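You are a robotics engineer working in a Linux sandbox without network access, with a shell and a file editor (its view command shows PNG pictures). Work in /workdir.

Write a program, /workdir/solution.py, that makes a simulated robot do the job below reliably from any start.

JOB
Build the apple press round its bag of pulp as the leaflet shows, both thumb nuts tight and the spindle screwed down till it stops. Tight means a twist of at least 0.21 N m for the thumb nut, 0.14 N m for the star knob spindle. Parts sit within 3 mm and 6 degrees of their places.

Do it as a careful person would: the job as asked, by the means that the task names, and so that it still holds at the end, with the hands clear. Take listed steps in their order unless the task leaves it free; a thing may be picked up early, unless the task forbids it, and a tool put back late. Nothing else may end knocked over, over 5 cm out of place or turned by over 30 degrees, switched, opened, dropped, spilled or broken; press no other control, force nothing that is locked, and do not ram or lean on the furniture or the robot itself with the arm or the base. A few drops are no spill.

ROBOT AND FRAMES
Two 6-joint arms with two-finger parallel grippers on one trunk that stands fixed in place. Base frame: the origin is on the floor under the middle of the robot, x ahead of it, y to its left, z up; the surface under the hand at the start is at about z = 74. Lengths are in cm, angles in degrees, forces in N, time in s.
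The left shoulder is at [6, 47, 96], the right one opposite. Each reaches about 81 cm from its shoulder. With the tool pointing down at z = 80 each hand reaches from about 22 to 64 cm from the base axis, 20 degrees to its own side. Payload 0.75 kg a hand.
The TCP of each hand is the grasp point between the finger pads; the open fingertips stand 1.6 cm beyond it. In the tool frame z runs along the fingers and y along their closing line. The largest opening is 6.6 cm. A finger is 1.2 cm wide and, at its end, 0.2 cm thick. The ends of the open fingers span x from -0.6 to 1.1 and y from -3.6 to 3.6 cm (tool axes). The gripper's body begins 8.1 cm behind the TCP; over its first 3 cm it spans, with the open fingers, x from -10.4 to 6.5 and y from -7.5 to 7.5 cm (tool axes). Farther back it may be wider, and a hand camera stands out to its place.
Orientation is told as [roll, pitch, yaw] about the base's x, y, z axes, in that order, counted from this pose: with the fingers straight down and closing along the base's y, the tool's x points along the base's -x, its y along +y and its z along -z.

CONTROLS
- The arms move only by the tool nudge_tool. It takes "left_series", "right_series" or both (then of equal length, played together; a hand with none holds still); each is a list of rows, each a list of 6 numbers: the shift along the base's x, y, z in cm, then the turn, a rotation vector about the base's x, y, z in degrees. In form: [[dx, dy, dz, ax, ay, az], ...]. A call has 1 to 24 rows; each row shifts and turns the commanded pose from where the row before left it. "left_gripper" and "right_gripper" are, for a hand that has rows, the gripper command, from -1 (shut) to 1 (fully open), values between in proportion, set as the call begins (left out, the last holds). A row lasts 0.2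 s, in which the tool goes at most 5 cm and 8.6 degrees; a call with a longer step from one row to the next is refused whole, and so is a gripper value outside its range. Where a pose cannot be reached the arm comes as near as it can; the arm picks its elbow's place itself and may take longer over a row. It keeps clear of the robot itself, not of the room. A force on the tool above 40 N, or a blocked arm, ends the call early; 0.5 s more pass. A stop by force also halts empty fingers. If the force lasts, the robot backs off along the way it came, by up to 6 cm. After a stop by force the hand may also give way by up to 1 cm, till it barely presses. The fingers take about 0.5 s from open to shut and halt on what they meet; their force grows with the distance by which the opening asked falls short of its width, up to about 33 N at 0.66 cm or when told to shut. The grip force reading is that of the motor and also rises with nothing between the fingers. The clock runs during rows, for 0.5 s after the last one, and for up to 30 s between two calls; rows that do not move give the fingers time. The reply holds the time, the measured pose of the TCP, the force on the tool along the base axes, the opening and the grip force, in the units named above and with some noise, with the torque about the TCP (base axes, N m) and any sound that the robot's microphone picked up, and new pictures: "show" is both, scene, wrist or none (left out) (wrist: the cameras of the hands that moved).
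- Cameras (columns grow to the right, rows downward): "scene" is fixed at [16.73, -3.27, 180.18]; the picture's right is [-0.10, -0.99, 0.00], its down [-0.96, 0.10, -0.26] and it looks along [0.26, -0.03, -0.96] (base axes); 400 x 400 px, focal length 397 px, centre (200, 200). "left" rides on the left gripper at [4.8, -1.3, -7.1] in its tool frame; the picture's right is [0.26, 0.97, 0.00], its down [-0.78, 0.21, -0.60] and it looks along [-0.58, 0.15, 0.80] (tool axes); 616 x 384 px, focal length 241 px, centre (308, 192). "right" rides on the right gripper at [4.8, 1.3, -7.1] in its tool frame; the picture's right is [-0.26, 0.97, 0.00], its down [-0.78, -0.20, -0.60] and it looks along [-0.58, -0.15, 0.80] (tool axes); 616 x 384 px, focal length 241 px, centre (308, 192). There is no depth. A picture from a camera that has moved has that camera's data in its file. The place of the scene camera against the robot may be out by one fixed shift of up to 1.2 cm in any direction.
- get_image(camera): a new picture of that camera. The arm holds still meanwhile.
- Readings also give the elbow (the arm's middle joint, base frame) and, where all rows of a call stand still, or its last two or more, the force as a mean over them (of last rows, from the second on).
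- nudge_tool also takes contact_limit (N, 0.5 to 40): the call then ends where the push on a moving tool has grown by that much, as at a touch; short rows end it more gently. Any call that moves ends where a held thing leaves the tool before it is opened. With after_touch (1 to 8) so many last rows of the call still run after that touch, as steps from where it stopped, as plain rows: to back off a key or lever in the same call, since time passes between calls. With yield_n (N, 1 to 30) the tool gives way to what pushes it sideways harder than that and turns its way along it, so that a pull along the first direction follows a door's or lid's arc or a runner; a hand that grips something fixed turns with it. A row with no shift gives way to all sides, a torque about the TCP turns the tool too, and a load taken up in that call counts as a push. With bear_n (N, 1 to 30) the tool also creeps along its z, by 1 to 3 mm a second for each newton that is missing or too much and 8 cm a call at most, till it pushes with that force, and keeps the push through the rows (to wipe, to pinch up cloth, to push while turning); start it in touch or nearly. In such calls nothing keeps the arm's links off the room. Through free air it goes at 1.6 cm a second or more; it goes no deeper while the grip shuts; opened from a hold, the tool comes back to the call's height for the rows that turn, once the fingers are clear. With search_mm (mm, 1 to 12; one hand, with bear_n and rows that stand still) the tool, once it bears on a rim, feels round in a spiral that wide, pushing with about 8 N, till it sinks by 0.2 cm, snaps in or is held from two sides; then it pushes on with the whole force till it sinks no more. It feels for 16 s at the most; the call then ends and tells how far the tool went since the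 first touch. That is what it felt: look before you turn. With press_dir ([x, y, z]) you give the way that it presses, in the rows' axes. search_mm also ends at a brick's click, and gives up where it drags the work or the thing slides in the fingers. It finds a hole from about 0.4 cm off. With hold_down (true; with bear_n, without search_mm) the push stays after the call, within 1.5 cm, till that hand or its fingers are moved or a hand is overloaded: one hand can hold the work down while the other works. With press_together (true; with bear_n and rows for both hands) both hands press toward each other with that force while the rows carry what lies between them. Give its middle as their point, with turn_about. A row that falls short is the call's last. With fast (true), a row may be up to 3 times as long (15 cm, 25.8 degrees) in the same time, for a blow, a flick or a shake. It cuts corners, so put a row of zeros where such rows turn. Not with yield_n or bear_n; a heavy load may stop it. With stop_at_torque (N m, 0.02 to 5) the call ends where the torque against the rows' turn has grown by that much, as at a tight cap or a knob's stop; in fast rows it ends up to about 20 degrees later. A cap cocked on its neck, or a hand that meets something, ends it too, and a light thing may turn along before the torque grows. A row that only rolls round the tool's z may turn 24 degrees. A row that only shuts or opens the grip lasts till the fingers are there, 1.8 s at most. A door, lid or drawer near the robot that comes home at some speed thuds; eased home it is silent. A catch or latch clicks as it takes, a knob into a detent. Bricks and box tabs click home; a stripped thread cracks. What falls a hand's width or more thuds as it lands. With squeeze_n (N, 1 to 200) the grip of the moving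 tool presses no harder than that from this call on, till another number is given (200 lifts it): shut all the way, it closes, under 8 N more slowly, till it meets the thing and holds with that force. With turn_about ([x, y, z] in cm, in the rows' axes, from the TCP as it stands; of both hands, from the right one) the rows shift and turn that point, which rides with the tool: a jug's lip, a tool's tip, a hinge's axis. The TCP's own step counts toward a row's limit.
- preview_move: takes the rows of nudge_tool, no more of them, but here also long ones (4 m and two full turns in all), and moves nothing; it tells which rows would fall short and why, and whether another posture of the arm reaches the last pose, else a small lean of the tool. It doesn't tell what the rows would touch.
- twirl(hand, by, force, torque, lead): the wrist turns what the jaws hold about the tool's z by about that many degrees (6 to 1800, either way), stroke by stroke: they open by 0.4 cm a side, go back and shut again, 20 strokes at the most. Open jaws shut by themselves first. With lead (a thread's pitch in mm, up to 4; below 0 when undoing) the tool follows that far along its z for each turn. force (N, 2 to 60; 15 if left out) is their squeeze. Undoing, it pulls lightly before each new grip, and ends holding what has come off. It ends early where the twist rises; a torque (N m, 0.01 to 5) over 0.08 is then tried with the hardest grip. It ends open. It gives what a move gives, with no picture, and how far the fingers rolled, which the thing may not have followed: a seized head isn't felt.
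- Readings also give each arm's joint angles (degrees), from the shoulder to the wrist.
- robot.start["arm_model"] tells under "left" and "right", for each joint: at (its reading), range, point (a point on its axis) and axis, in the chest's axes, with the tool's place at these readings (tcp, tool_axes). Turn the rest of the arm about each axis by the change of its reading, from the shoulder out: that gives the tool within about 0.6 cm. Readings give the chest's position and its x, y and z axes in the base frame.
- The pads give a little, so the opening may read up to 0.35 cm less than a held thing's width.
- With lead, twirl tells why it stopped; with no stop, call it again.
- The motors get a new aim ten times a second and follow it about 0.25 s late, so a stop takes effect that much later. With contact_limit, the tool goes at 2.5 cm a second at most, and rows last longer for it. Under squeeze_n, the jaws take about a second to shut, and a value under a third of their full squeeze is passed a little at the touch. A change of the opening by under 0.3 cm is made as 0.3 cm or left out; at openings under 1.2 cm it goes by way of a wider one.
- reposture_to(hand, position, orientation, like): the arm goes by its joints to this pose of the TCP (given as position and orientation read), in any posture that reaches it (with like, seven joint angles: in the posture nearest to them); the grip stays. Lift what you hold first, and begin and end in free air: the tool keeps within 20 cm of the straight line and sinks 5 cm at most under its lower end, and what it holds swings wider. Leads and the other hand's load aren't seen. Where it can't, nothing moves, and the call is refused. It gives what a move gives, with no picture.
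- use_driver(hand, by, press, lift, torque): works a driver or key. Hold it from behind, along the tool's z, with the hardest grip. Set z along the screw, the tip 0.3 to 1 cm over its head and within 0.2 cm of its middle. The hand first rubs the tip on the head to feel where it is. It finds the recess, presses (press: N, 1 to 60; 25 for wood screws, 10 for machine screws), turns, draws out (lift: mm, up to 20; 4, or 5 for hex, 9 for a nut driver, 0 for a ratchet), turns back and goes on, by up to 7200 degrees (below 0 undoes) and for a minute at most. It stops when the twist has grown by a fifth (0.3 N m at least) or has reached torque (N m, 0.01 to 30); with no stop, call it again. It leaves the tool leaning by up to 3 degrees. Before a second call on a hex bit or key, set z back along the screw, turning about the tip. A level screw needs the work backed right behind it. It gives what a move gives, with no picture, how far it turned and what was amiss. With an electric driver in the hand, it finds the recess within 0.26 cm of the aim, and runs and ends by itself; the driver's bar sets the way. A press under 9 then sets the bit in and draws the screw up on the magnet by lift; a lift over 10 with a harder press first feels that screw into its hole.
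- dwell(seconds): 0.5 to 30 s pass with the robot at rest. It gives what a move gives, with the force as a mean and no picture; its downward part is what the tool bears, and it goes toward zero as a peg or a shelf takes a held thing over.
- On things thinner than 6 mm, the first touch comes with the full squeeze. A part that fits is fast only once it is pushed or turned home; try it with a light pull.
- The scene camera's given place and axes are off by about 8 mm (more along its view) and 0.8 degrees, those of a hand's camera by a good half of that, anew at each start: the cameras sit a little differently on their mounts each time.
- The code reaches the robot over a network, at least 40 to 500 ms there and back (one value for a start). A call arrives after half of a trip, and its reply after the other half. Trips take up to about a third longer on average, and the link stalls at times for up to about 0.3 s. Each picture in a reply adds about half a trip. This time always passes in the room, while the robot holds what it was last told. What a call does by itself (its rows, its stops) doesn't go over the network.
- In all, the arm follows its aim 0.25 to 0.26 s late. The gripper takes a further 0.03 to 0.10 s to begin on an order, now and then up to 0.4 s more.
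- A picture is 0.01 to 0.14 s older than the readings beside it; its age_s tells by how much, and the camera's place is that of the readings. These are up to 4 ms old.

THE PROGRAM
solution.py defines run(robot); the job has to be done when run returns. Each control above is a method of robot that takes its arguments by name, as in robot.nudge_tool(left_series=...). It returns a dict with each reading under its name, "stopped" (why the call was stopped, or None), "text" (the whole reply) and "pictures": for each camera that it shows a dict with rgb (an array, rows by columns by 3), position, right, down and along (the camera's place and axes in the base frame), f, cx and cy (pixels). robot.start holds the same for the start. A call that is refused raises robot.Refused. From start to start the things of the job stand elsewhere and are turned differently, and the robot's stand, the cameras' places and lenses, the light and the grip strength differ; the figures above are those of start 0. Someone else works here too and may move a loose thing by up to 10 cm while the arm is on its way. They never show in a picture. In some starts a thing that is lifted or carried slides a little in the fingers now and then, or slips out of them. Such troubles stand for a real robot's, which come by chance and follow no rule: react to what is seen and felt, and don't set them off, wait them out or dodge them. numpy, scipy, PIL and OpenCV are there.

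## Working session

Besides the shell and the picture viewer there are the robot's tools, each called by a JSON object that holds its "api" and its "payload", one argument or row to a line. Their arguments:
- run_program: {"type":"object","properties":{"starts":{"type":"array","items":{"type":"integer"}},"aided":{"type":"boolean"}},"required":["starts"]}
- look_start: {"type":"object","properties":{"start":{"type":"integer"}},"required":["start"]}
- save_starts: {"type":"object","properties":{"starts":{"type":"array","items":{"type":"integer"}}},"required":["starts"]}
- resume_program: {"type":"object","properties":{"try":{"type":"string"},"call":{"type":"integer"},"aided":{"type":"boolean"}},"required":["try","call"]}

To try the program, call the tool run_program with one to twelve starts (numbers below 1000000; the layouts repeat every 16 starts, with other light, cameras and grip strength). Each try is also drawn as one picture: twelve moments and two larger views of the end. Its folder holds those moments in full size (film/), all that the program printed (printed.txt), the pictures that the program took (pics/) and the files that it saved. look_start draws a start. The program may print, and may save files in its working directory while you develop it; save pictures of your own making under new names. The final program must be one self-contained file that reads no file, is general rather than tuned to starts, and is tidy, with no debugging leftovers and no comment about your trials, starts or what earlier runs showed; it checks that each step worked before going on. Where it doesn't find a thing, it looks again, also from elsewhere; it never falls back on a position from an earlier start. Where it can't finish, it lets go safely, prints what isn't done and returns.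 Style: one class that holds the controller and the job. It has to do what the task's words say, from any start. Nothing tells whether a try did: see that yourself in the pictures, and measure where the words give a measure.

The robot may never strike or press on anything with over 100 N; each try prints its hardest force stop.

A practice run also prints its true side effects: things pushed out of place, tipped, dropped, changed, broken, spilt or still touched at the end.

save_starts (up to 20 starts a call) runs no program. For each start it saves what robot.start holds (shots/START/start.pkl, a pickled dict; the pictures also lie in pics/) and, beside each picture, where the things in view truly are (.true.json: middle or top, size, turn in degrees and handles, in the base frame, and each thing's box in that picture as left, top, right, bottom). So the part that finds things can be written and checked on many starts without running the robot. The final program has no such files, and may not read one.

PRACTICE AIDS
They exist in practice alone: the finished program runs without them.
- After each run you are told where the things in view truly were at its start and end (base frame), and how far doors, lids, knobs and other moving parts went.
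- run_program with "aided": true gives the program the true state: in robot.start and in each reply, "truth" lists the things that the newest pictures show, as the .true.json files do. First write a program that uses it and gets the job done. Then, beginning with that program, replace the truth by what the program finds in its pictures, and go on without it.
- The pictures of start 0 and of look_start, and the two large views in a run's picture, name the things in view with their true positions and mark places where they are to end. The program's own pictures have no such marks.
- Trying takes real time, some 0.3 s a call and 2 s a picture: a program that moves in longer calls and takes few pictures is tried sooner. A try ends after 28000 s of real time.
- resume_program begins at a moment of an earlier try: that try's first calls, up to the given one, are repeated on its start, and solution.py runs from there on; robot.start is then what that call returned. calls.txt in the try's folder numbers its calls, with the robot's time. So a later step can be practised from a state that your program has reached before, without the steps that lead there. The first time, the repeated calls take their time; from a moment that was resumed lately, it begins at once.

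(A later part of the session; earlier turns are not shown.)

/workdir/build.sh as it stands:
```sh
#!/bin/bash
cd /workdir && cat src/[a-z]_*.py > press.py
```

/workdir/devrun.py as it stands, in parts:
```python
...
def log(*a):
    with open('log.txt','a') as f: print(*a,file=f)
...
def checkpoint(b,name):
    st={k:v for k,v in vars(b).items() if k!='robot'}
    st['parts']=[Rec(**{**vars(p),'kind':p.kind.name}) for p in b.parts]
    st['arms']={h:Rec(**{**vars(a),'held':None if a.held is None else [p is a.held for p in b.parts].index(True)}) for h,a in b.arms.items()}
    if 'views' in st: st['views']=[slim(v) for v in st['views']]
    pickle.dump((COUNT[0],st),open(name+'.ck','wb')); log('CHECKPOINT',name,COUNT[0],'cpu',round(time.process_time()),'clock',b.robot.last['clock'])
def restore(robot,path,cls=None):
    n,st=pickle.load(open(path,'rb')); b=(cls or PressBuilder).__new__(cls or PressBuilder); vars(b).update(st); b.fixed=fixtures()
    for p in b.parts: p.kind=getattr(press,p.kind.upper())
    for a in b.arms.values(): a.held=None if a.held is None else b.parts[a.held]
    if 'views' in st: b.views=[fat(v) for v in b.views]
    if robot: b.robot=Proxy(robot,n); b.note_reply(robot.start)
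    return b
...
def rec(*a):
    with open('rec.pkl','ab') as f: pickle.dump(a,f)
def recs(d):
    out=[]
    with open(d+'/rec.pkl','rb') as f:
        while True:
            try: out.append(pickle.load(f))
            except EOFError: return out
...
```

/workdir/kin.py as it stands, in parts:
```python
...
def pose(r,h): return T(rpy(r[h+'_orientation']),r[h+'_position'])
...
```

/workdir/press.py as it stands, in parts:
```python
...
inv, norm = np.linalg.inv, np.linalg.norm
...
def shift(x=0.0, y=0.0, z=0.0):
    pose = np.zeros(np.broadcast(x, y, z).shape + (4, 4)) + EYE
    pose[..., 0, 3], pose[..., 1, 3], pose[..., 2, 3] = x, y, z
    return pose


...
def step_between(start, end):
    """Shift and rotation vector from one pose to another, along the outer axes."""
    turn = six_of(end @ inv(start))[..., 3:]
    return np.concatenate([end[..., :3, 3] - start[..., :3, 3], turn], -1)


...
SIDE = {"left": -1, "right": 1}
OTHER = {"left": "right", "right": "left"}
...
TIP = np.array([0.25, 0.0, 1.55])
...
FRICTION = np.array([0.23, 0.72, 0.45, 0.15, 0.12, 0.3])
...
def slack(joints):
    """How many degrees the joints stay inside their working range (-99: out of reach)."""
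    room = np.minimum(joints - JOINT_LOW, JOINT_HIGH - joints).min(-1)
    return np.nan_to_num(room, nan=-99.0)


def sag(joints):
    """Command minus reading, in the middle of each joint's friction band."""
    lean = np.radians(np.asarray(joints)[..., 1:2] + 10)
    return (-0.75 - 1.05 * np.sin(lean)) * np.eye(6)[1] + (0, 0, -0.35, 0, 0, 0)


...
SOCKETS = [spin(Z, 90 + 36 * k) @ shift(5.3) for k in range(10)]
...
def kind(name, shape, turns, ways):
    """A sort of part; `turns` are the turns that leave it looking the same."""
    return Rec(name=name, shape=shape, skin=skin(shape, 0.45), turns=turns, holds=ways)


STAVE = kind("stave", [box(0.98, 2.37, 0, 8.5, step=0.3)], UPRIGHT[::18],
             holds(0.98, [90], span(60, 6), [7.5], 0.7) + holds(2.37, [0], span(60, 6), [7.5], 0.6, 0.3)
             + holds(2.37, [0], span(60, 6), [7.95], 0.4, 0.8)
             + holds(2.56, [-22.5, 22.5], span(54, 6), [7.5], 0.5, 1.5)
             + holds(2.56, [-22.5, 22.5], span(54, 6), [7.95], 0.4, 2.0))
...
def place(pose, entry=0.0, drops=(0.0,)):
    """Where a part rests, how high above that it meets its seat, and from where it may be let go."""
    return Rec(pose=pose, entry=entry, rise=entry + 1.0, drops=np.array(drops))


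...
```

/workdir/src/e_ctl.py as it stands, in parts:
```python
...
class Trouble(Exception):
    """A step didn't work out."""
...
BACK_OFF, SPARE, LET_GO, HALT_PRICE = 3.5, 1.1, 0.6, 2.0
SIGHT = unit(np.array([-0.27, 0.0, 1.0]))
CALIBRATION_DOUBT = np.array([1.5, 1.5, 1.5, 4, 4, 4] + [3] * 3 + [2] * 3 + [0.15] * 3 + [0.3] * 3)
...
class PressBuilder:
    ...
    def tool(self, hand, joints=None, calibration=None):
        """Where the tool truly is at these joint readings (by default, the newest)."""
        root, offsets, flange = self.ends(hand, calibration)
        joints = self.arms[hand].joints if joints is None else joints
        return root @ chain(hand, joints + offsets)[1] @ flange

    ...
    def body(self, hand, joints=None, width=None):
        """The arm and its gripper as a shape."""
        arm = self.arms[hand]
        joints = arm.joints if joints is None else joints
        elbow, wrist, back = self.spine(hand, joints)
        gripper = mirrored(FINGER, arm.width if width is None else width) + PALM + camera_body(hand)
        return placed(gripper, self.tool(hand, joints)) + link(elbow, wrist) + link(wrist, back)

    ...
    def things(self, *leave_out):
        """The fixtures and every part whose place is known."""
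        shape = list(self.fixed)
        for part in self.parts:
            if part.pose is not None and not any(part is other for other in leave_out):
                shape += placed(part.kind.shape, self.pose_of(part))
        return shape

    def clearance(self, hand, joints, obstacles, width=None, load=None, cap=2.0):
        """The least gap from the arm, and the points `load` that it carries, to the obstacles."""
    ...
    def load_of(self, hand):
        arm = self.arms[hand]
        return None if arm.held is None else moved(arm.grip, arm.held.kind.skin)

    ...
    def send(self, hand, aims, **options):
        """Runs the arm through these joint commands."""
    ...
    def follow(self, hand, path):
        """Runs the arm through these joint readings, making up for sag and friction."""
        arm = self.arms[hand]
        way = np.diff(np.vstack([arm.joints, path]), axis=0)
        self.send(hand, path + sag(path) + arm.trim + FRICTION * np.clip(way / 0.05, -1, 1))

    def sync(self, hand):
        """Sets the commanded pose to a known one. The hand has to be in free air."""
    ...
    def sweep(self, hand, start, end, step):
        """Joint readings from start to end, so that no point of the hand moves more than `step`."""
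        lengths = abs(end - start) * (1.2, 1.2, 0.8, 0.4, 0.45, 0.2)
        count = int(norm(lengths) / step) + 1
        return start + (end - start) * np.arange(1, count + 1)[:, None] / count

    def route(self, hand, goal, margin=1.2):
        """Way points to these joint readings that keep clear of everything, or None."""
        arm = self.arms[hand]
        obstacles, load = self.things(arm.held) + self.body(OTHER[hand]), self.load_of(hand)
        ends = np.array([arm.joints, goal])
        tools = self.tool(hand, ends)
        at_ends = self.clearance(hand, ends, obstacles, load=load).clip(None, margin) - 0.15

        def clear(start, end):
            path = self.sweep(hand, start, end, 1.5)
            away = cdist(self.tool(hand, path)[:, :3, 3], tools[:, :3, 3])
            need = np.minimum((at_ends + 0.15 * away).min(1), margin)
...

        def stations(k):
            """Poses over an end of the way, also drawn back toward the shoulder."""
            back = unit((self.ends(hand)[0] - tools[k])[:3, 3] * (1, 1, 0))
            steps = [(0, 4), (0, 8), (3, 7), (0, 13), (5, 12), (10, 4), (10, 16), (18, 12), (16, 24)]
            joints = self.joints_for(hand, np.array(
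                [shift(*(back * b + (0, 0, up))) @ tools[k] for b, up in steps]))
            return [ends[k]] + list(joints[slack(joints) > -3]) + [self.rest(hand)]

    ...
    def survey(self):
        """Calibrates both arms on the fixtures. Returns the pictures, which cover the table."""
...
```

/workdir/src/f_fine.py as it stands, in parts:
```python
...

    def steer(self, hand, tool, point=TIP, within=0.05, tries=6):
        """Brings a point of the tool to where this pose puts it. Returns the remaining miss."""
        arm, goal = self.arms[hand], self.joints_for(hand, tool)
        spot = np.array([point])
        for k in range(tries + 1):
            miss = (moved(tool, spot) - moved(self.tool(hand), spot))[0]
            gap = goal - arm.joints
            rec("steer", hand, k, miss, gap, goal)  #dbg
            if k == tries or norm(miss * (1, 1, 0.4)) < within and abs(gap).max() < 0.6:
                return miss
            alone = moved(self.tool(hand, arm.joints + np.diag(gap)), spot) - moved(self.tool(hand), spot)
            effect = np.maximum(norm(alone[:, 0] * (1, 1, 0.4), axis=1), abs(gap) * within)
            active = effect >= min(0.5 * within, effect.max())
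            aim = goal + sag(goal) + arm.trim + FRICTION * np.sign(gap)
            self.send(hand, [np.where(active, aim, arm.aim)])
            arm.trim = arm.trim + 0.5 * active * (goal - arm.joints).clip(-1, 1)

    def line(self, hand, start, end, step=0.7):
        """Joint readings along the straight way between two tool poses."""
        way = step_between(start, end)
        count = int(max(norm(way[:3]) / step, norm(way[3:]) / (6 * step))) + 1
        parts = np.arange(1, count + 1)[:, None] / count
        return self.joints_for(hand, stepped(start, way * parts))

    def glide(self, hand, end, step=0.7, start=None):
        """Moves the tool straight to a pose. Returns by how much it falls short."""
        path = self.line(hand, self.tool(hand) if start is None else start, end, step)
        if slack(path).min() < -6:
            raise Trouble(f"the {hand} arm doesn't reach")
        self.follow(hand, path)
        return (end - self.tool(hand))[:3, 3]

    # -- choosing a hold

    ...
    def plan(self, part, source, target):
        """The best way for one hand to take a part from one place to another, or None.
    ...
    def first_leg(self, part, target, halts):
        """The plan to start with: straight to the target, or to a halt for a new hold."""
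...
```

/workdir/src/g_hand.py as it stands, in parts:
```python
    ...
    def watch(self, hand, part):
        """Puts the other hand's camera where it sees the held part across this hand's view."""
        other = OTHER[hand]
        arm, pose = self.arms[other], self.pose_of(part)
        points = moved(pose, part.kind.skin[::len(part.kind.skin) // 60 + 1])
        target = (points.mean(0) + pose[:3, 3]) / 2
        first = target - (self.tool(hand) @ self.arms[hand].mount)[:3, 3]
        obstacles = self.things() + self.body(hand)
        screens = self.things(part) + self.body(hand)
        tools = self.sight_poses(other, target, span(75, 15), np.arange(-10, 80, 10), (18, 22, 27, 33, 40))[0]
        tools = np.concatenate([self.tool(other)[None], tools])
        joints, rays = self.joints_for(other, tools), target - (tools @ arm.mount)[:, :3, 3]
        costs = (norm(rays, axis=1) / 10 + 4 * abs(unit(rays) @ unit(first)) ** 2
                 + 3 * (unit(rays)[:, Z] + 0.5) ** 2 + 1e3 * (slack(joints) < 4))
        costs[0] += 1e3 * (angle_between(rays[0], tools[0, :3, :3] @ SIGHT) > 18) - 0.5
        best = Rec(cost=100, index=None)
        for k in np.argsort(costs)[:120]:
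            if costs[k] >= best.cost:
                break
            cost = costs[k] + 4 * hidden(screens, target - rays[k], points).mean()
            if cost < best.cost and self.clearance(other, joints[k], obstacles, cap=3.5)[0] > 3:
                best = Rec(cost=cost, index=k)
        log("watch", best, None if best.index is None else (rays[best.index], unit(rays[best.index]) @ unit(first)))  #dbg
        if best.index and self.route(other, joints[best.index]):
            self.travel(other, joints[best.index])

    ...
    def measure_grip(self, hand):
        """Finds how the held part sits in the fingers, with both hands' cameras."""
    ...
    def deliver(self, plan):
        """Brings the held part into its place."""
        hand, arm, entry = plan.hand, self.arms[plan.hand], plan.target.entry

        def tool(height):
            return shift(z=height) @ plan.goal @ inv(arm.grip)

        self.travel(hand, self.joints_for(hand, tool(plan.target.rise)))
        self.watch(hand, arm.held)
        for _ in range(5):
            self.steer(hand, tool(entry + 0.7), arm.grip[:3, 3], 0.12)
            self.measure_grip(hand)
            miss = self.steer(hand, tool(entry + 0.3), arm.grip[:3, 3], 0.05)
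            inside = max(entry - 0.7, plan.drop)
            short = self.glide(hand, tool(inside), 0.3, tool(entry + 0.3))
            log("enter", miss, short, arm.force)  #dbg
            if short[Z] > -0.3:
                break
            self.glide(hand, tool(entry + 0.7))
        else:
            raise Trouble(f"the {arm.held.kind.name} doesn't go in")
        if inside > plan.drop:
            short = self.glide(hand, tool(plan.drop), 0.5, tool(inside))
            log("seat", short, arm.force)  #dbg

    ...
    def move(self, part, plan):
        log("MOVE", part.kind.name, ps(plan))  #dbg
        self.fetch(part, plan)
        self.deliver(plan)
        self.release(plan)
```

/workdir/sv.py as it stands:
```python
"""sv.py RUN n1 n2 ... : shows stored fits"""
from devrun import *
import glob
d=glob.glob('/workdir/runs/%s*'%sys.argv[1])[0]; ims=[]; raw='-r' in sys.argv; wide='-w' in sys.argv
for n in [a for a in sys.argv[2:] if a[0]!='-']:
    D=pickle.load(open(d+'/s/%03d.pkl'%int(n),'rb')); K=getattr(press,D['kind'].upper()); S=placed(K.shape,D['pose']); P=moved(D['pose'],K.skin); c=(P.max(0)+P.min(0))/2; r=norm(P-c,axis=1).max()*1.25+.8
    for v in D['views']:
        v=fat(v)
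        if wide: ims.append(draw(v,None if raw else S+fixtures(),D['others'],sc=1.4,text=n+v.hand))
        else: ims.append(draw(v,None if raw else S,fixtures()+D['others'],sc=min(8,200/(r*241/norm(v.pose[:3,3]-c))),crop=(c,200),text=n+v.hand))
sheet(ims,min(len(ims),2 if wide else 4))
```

View /workdir/v/m.png

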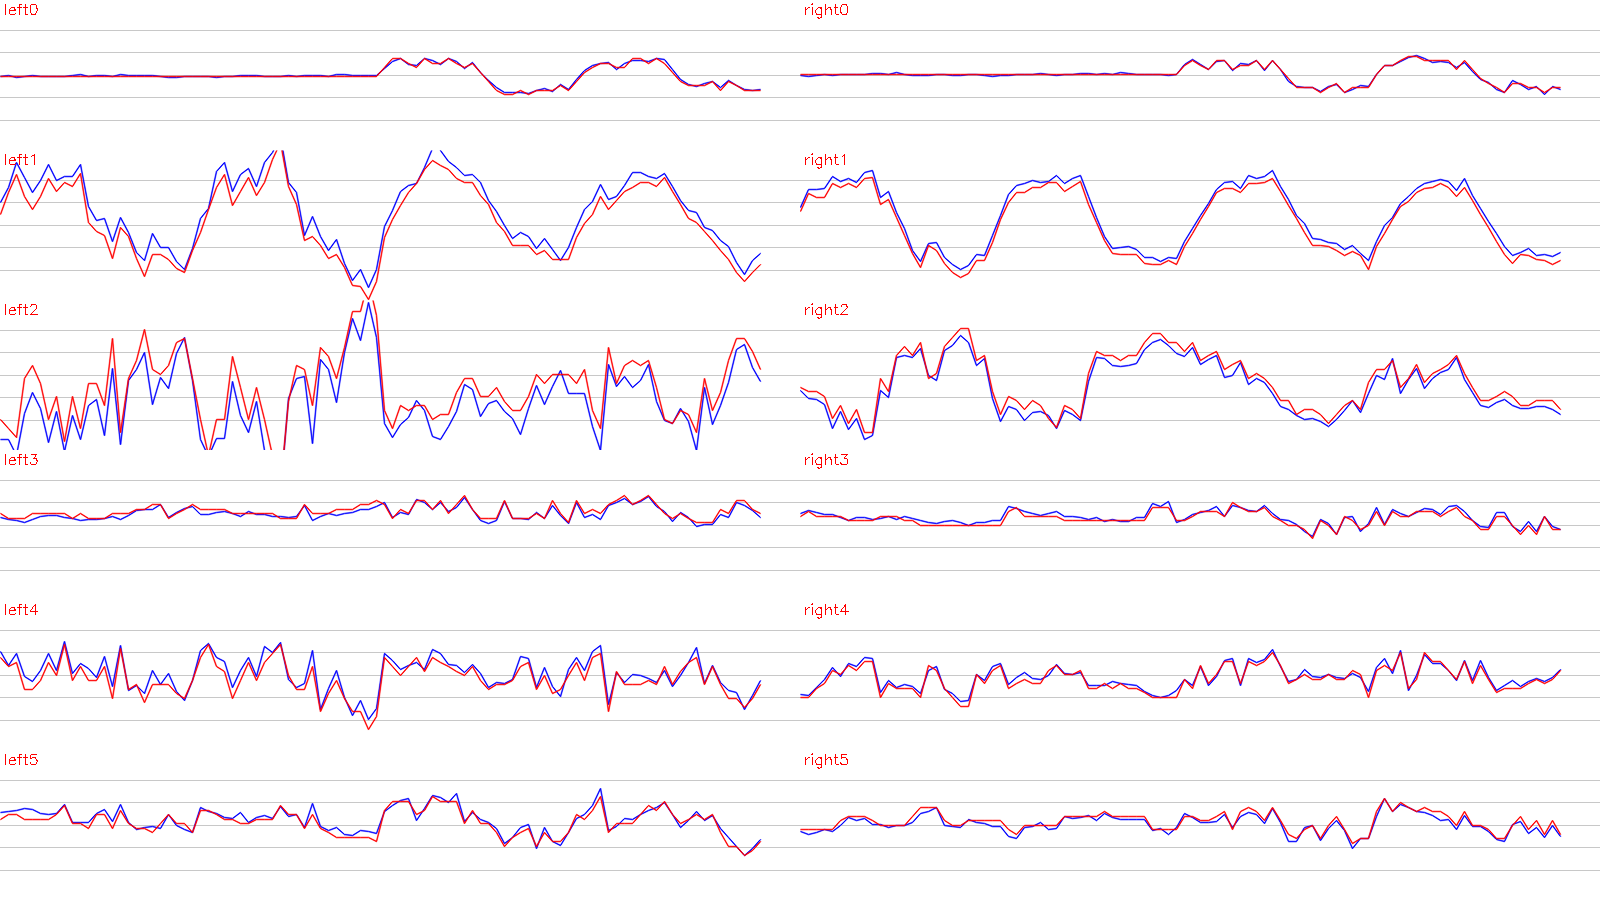

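```bash
cd /workdir && python - <<'E'
s=open('src/f_fine.py').read()
a=s.index('    def steer('); b=s.index('    def line(')
s=s[:a]+'''    def correction(self, hand, tool, point):
        """The miss at a point of the tool, and a small change of the joints that takes it away."""
        joints = self.arms[hand].joints + np.vstack([np.zeros(6), np.eye(6)])
        misses = step_between(self.tool(hand, joints) @ shift(*point), tool @ shift(*point))
        rates = (misses[0] - misses[1:]) * MISS_WEIGHTS
        change = np.linalg.solve(rates @ rates.T + np.diag(RELUCTANCE ** 2),
                                 rates @ (misses[0] * MISS_WEIGHTS))
        return misses[0], change, norm(rates, axis=1) * abs(change)

    def steer(self, hand, tool, point=TIP, within=0.08, tries=5):
        """Brings a point of the tool to where this pose puts it. Returns the remaining miss."""
        arm = self.arms[hand]
        miss, change, effect = self.correction(hand, tool, point)
        for _ in range(tries):
            if norm(miss * MISS_WEIGHTS) < within:
                break
            goal, active = arm.joints + change, effect >= min(0.3 * within, effect.max())
            aim = goal + sag(goal) + arm.trim + FRICTION * np.sign(change)
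            self.send(hand, [np.where(active, aim, arm.aim)])
            miss, change, effect = self.correction(hand, tool, point)
            arm.trim = arm.trim + 0.4 * active * change.clip(-1, 1)
            rec("steer", hand, _, miss)  #dbg
        return miss[:3]

'''+s[b:]
a=s.index('    def glide('); b=s.index('    # -- choosing')
s=s[:a]+'''    def glide(self, hand, end, step=0.7, start=None, point=TIP):
        """Moves the tool straight to a pose. Returns by how much a point of it falls short."""
        path = self.line(hand, self.tool(hand) if start is None else start, end, step)
        if slack(path).min() < -6:
            raise Trouble(f"the {hand} arm doesn't reach")
        self.follow(hand, path)
        return ((end - self.tool(hand)) @ shift(*point))[:3, 3]

'''+s[b:]
open('src/f_fine.py','w').write(s)
s=open('src/e_ctl.py').read()
s=s.replace('SIGHT = unit','''ARM_GAP = 2.5
MISS_WEIGHTS = np.array([1, 1, 0.4, 0.07, 0.07, 0.07])
RELUCTANCE = np.array([0.08, 0.12, 0.09, 0.03, 0.03, 0.02])
SIGHT = unit''')
s=s.replace('''        way = np.diff(np.vstack([arm.joints, path]), axis=0)
''','''        way = np.diff(np.vstack([arm.joints, path]), axis=0)
        way[0] = np.where(abs(path[-1] - path[0]) > 0.3, path[-1] - path[0], way[0])
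        way = np.where(abs(path[-1] - path[0]) > 0.3, way, path[-1] - arm.joints)
''')
a=s.index('        obstacles, load = self.things(arm.held) + self.body'); b=s.index('        def stations(k)')
s=s[:a]+'''        things, other, load = self.things(arm.held), self.body(OTHER[hand]), self.load_of(hand)

        def gaps(joints):
            return np.array([self.clearance(hand, joints, things, load=load, cap=margin),
                             self.clearance(hand, joints, other, load=load, cap=margin + ARM_GAP) - ARM_GAP])

        ends = np.array([arm.joints, goal])
        tools, at_ends = self.tool(hand, ends), gaps(ends).clip(None, margin) - 0.15
        if at_ends[1, 1] < 0:
            return None

        def clear(start, end):
            path = self.sweep(hand, start, end, 1.5)
            away = cdist(self.tool(hand, path)[:, :3, 3], tools[:, :3, 3])
            need = np.minimum((at_ends[:, None] + 0.15 * away).min(2), margin - 0.1)
            return all((gaps(path[k::3]) >= need[:, k::3]).all() for k in range(min(3, len(path))))

'''+s[b:]
open('src/e_ctl.py','w').write(s)
s=open('src/g_hand.py').read()
a=s.index('        for _ in range(5):\n            self.steer(hand, tool(entry'); b=s.index('        if inside > plan.drop')
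s=s[:a]+'''        inside, foot = max(entry - 0.7, plan.drop), arm.grip[:3, 3]
        for _ in range(4):
            self.steer(hand, tool(entry + 0.7), foot, 0.15)
            self.measure_grip(hand)
            self.steer(hand, tool(entry + 0.4), foot)
            lead = np.zeros(3)
            for _ in range(4):
                short = self.glide(hand, shift(*lead) @ tool(inside), 0.3, shift(*lead) @ tool(entry + 0.4), foot) - lead
                log("enter", lead, short, arm.force)  #dbg
                if short[Z] > -0.3:
                    break
                lead += 0.6 * short * (1, 1, 0)
                self.glide(hand, shift(*lead) @ tool(entry + 0.4))
            else:
                continue
            break
        else:
            raise Trouble(f"the {arm.held.kind.name} doesn't go in")
'''+s[b:]
s=s.replace('cap=3.5)[0] > 3:','cap=4.5)[0] > 4:')
open('src/g_hand.py','w').write(s)
E
./build.sh; cat > solution.py <<'E'
import sys; sys.path.insert(0,'/workdir')
from devrun import *
@guard
def run(robot):
    b=restore(robot,'/workdir/runs/014_start0/survey.ck')
    for p in b.parts: p.place=place(p.pose,1.42 if p.kind is STAVE else 0.5)
    socks=[place(SOCKETS[k]@shift(z=3.5),1.2,(0,.4,.7)) for k in (8,7,9,6,5,0,4,1,3,2)]
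    left=sorted(b.parts[:10],key=lambda p:(-p.pose[0,3],-p.pose[1,3]))
    while socks:
        for S in socks:
            for p in left:
                pl=b.first_leg(p,S,[x for x in socks[::-1] if x is not S][:4])
                if pl: break
            if pl: break
        b.move(p,pl)
        if pl.target is not S: b.move(p,b.plan(p,p.place,S))
        socks=[x for x in socks if x is not S]; left=[x for x in left if x is not p]
        checkpoint(b,'stave%d'%len(left))
E
```

```text
(no output)
```

{"api": "resume_program", "payload": {
  "try": "014_start0",
  "call": 61
}}

```text
start 0: the program ran to its end; ended at 934 s after 518 calls; force stops 0; side effects: press stave9 is still touched; picture: runs/021_start0/film.png
truly, at the start (base frame, cm): stave middle [56.5, 26.0, 79.1], turned -90.0 degrees; stave middle [56.5, 20.2, 79.1], turned -90.0 degrees; stave middle [56.5, 14.4, 79.1], turned -90.0 degrees; stave middle [56.5, 8.6, 79.1], turned -90.0 degrees; stave middle [48.0, 26.0, 79.1], turned -90.0 degrees; stave middle [48.0, 20.2, 79.1], turned -90.0 degrees; stave middle [48.0, 14.4, 79.1], turned -90.0 degrees; stave middle [48.0, 8.6, 79.1], turned -90.0 degrees; stave middle [39.5, 26.0, 79.1], turned -90.0 degrees; stave middle [39.5, 20.2, 79.1], turned -90.0 degrees; steel hoop middle [32.5, -29.8, 75.8], turned 12.0 degrees; apple pulp bag middle [41.0, -44.1, 78.9], turned -95.0 degrees; pressing plate middle [50.5, -27.0, 76.8], turned -90.0 degrees; cross beam middle [58.5, -34.0, 76.9], turned -90.0 degrees; black sleeve middle [31.5, 12.4, 76.7], turned 36.0 degrees; black sleeve middle [27.7, -2.3, 74.8], turned -91.0 degrees
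truly, at the end (base frame, cm): stave middle [53.0, -6.4, 81.7], turned -72.0 degrees; stave middle [56.9, -15.8, 76.2], turned 137.0 degrees; stave middle [51.1, -3.7, 81.7], turned -36.0 degrees; stave middle [51.0, -12.3, 81.7], turned -144.0 degrees; stave middle [48.0, -13.3, 81.7], turned 180.0 degrees; stave middle [48.1, -2.8, 81.7], turned 0.0 degrees; stave middle [44.9, -12.4, 81.7], turned -35.0 degrees; stave middle [44.9, -3.8, 81.7], turned -144.0 degrees; stave middle [43.0, -9.7, 81.7], turned -71.0 degrees; stave middle [39.6, 20.0, 81.9], turned -90.0 degrees; steel hoop middle [32.5, -29.8, 75.8], turned 13.0 degrees; apple pulp bag middle [41.0, -44.1, 78.9], turned -95.0 degrees; pressing plate middle [50.5, -27.0, 76.8], turned -90.0 degrees; cross beam middle [58.5, -34.0, 76.9], turned -90.0 degrees; black sleeve middle [31.5, 12.4, 76.7], turned 36.0 degrees; black sleeve middle [27.7, -2.3, 74.8], turned -91.0 degrees
```

```bash
cd /workdir && ./lg 1000 130| grep -v -e '^  fix' -e '^  \[s' -e '^watch' -e ^lift -e ^at -e ^grip -e ^seat| awk '/^MOVE/{n=0} /^part/{n++; if(n==1)next} {print}'; cat > t6.py <<'E'
from devrun import *
import glob
R=[r for r in recs(sorted(glob.glob('runs/*'))[-1]) if r[0]=='steer']
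for h in SIDE:
  for k in range(5):
    M=np.array([r[3] for r in R if r[1]==h and r[2]==k]); print(h,k,len(M),np.sqrt((M**2).mean(0)))
E
python t6.py
```

```text
/workdir/runs/021_start0
MOVE stave left w0.98 h8.36 t30 cost 5.1 drop 0.00 [ 8.5 34.   0.8]->[-5.  -1.6  3.5]
enter [0. 0. 0.] [ 0.03 -0.05  0.09] [ 0.4 -0.9  2.1]
part [-0.05 -0.01  0.05 -0.02  0.04 -0.76] 0.77 185
MOVE stave right w2.37 h8.48 t18 cost 1.2 drop 0.00 [-5.  -1.6  3.5]->[5.  1.6 3.5]
enter [0. 0. 0.] [ 0.01 -0.08 -0.04] [0.9 1.3 2.3]
part [ 0.05 -0.02 -0.04 -0.01 -0.03 -0.11] 0.79 178
CHECKPOINT stave9 115 cpu 4 clock 214.2
MOVE stave left w2.37 h8.47 t24 cost 4.9 drop 0.00 [ 8.5 28.2  0.8]->[-5.   1.6  3.5]
enter [0. 0. 0.] [-0.03 -0.03 -0.19] [0.1 0.8 1.9]
part [ 0.04  0.    0.07 -0.53 -1.45  0.11] 0.8 185
MOVE stave right w0.98 h8.37 t6 cost 1.0 drop 0.00 [-5.   1.6  3.5]->[ 5.  -1.6  3.5]
enter [0. 0. 0.] [-0.1  -0.2  -0.15] [12.5 10.4  2.1]
part [-0.66 -0.69  0.07 -0.25  0.22 -1.45] 0.42 187
CHECKPOINT stave8 181 cpu 7 clock 322.1
MOVE stave left w0.98 h8.36 t30 cost 7.9 drop 0.00 [ 8.5 22.4  0.8]->[-5.  -1.6  3.5]
enter [0. 0. 0.] [-0.01  0.09  0.51] [ 6.1 -9.2  5.4]
part [ 0.   -0.05  0.01 -0.48  0.13  0.03] 0.75 156
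MOVE stave right w2.37 h9.12 t18 cost 4.0 drop 0.70 [-5.  -1.6  3.5]->[3.1 4.3 3.5]
enter [0. 0. 0.] [0.18 0.08 0.08] [-4.  -4.2  1.2]
part [-0.04 -0.03  0.03  0.42  0.05 -0.07] 0.72 176
CHECKPOINT stave7 252 cpu 12 clock 433.0
MOVE stave left w0.98 h8.36 t30 cost 5.8 drop 0.00 [ 8.5 16.6  0.8]->[-5.  -1.6  3.5]
enter [0. 0. 0.] [ 0.01 -0.04  0.23] [ 1.8 -3.8  1.3]
part [-0.08 -0.    0.02 -0.45  0.01 -0.26] 0.73 174
MOVE stave right w0.98 h8.37 t6 cost 1.7 drop 0.00 [-5.  -1.6  3.5]->[ 3.1 -4.3  3.5]
enter [0. 0. 0.] [-0.23 -0.14 -0.65] [ 3.9  1.3 10.2]
enter [-0.14 -0.09  0.  ] [-0.04 -0.08 -0.23] [1.7 0.5 3.3]
part [-0.06  0.04 -0.05 -0.04  0.29 -0.03] 0.7 120
CHECKPOINT stave6 326 cpu 16 clock 550.2
MOVE stave left w0.98 h8.36 t30 cost 5.4 drop 0.00 [ 0.  34.   0.8]->[-5.  -1.6  3.5]
enter [0. 0. 0.] [ 0.05  0.   -0.23] [ 0.9 -1.7  1.9]
part [-0.09  0.06 -0.04  0.15  0.35 -0.19] 0.8 168
MOVE stave right w0.98 h8.38 t12 cost 1.6 drop 0.00 [-5.  -1.6  3.5]->[-0.  -5.3  3.5]
enter [0. 0. 0.] [-0.07 -0.13 -0.6 ] [ 0.6  1.3 10.7]
enter [-0.04 -0.08  0.  ] [ 0.12  0.03 -0.04] [0.8 0.8 2.2]
part [ 0.06 -0.02 -0.03  0.02 -0.19  0.68] 0.83 157
CHECKPOINT stave5 401 cpu 21 clock 675.0
MOVE stave left w0.98 h8.33 t36 cost 2.5 drop 0.00 [ 0.  28.2  0.8]->[0.  5.3 3.5]
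enter [0. 0. 0.] [-0.13  0.04  0.52] [ 2.6 -3.4  1.6]
part [ 0.1  -0.1  -0.02 -0.11 -0.13  0.45] 0.75 184
CHECKPOINT stave4 443 cpu 24 clock 740.8
MOVE stave left w0.98 h8.30 t42 cost 2.7 drop 0.00 [ 0.  22.4  0.8]->[-3.1 -4.3  3.5]
enter [0. 0. 0.] [-0.1   0.06  0.52] [ 3.5 -9.2  3.2]
part [ 0.02 -0.11 -0.05 -0.39 -0.27  0.12] 0.7 165
CHECKPOINT stave3 484 cpu 26 clock 809.2
MOVE stave left w2.37 h9.03 t36 cost 4.0 drop 0.00 [ 0.  16.6  0.8]->[-3.1  4.3  3.5]
enter [0. 0. 0.] [ 0.05  0.03 -0.15] [ 0.3 -1.8  2.9]
part [-0.02 -0.07 -0.06 -0.01  0.03  0.4 ] 0.8 184
CHECKPOINT stave2 513 cpu 28 clock 845.0
MOVE stave left w0.98 h8.36 t30 cost 2.0 drop 0.00 [-8.5 34.   0.8]->[-5.  -1.6  3.5]
enter [0. 0. 0.] [-0.44  0.55 -0.76] [ 5.  -6.6  7.9]
enter [-0.26  0.33  0.  ] [-0.15  0.32 -0.61] [ 3.3 -5.1  3.3]
enter [-0.35  0.52  0.  ] [ 0.09 -0.08 -0.71] [-3.8  6.7  4.5]
enter [-0.3   0.47  0.  ] [-0.01 -0.03 -0.7 ] [ 0.1 -0.4  6.2]
enter [0. 0. 0.] [0.09 0.04 0.31] [ 4.5 -6.2  0.4]
part [-0.   -0.04 -0.01 -0.68 -0.16  0.9 ] 0.74 180
CHECKPOINT stave1 564 cpu 30 clock 908.5
MOVE stave left w0.98 h8.36 t30 cost 3.2 drop 0.40 [-8.5 28.2  0.8]->[-5.   1.6  3.5]
Traceback (most recent call last):
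  File "/workdir/devrun.py", line 44, in run
    try: f(robot)
         ~^^^^^^^
  File "solution.py", line 15, in run
    b.move(p,pl)
    ~~~~~~^^^^^^
  File "/workdir/press.py", line 1235, in move
    self.deliver(plan)
    ~~~~~~~~~~~~^^^^^^
  File "/workdir/press.py", line 1199, in deliver
    self.travel(hand, self.joints_for(hand, tool(plan.target.rise)))
    ~~~~~~~~~~~^^^^^^^^^^^^^^^^^^^^^^^^^^^^^^^^^^^^^^^^^^^^^^^^^^^^^
  File "/workdir/press.py", line 805, in travel
    raise Trouble(f"no free way for the {hand} arm")
press.Trouble: no free way for the left arm

END calls 579 wall 375 cpu 31
left 0 37 [0.15 0.2  0.31 0.79 0.73 0.52]
left 1 35 [0.11 0.15 0.26 0.69 0.7  0.55]
left 2 28 [0.09 0.13 0.2  0.78 0.63 0.41]
left 3 20 [0.1  0.15 0.15 0.97 0.74 0.47]
left 4 15 [0.13 0.18 0.24 1.02 0.72 0.4 ]
right 0 18 [0.12 0.14 0.38 0.28 0.29 0.25]
right 1 15 [0.11 0.11 0.41 0.41 0.53 0.26]
right 2 11 [0.07 0.1  0.31 0.47 0.47 0.22]
right 3 6 [0.11 0.13 0.39 0.69 0.85 0.29]
right 4 5 [0.17 0.09 0.66 0.6  0.65 0.34]
```

```bash
cd /workdir && grep -A22 'right w0.98 h8.37 t6 cost 1.0' runs/021_start0/log.txt | cut -c1-150; python sv.py 021 10 11 12
```

```text
MOVE stave right w0.98 h8.37 t6 cost 1.0 drop 0.00 [-5.   1.6  3.5]->[ 5.  -1.6  3.5]
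  fix right 0.79 439 [ 0.01 -0.02 -0.04 -0.05  0.02 -0.03]
part [-0.07  0.06 -0.    0.17  0.18  0.37] 0.67 91
  [s10 call 152]
at [-0.06 -0.04 -0.04] [-0.06 -0.04 -0.04] shut 0.9 0.98 [ 0.04  0.03 -0.08]
lift [0.01 0.07 0.28] 0.9 [ 0.  -0.2 -3.8]
watch namespace(cost=np.float64(2.9122715711345704), index=np.int64(356)) (array([16.77, -6.37, -1.53]), np.float64(0.1475881160664291))
  fix left 0.72 190 [ 0.01  0.03 -0.04  0.04 -0.1  -0.06]
  fix right 0.79 51 [-0.03  0.02 -0.    0.01 -0.01  0.03]
grip [ 0.01  0.01 -0.06 -0.06 -0.13  0.67] 0.71 159
  [s11 call 170]
enter [0. 0. 0.] [-0.1  -0.2  -0.15] [12.5 10.4  2.1]
seat [-0.23 -0.29 -1.4 ] [8.3 8.  9.7]
  fix left 0.74 186 [ 0.01  0.02 -0.01  0.   -0.07 -0.05]
  fix right 0.83 83 [-0.05  0.02  0.02  0.03  0.01  0.01]
part [-0.66 -0.69  0.07 -0.25  0.22 -1.45] 0.42 187
  [s12 call 181]
CHECKPOINT stave8 181 cpu 7 clock 322.1
MOVE stave left w0.98 h8.36 t30 cost 7.9 drop 0.00 [ 8.5 22.4  0.8]->[-5.  -1.6  3.5]
  fix left 0.73 350 [-0.01 -0.01  0.07  0.    0.04  0.01]
part [ 0.01 -0.03  0.    0.08  0.07 -0.27] 0.73 90
  [s13 call 186]
at [-0.07 -0.03 -0.19] [ 0.05  0.05 -0.02] shut 0.9 0.98 [-0.02 -0.05 -0.01]
```

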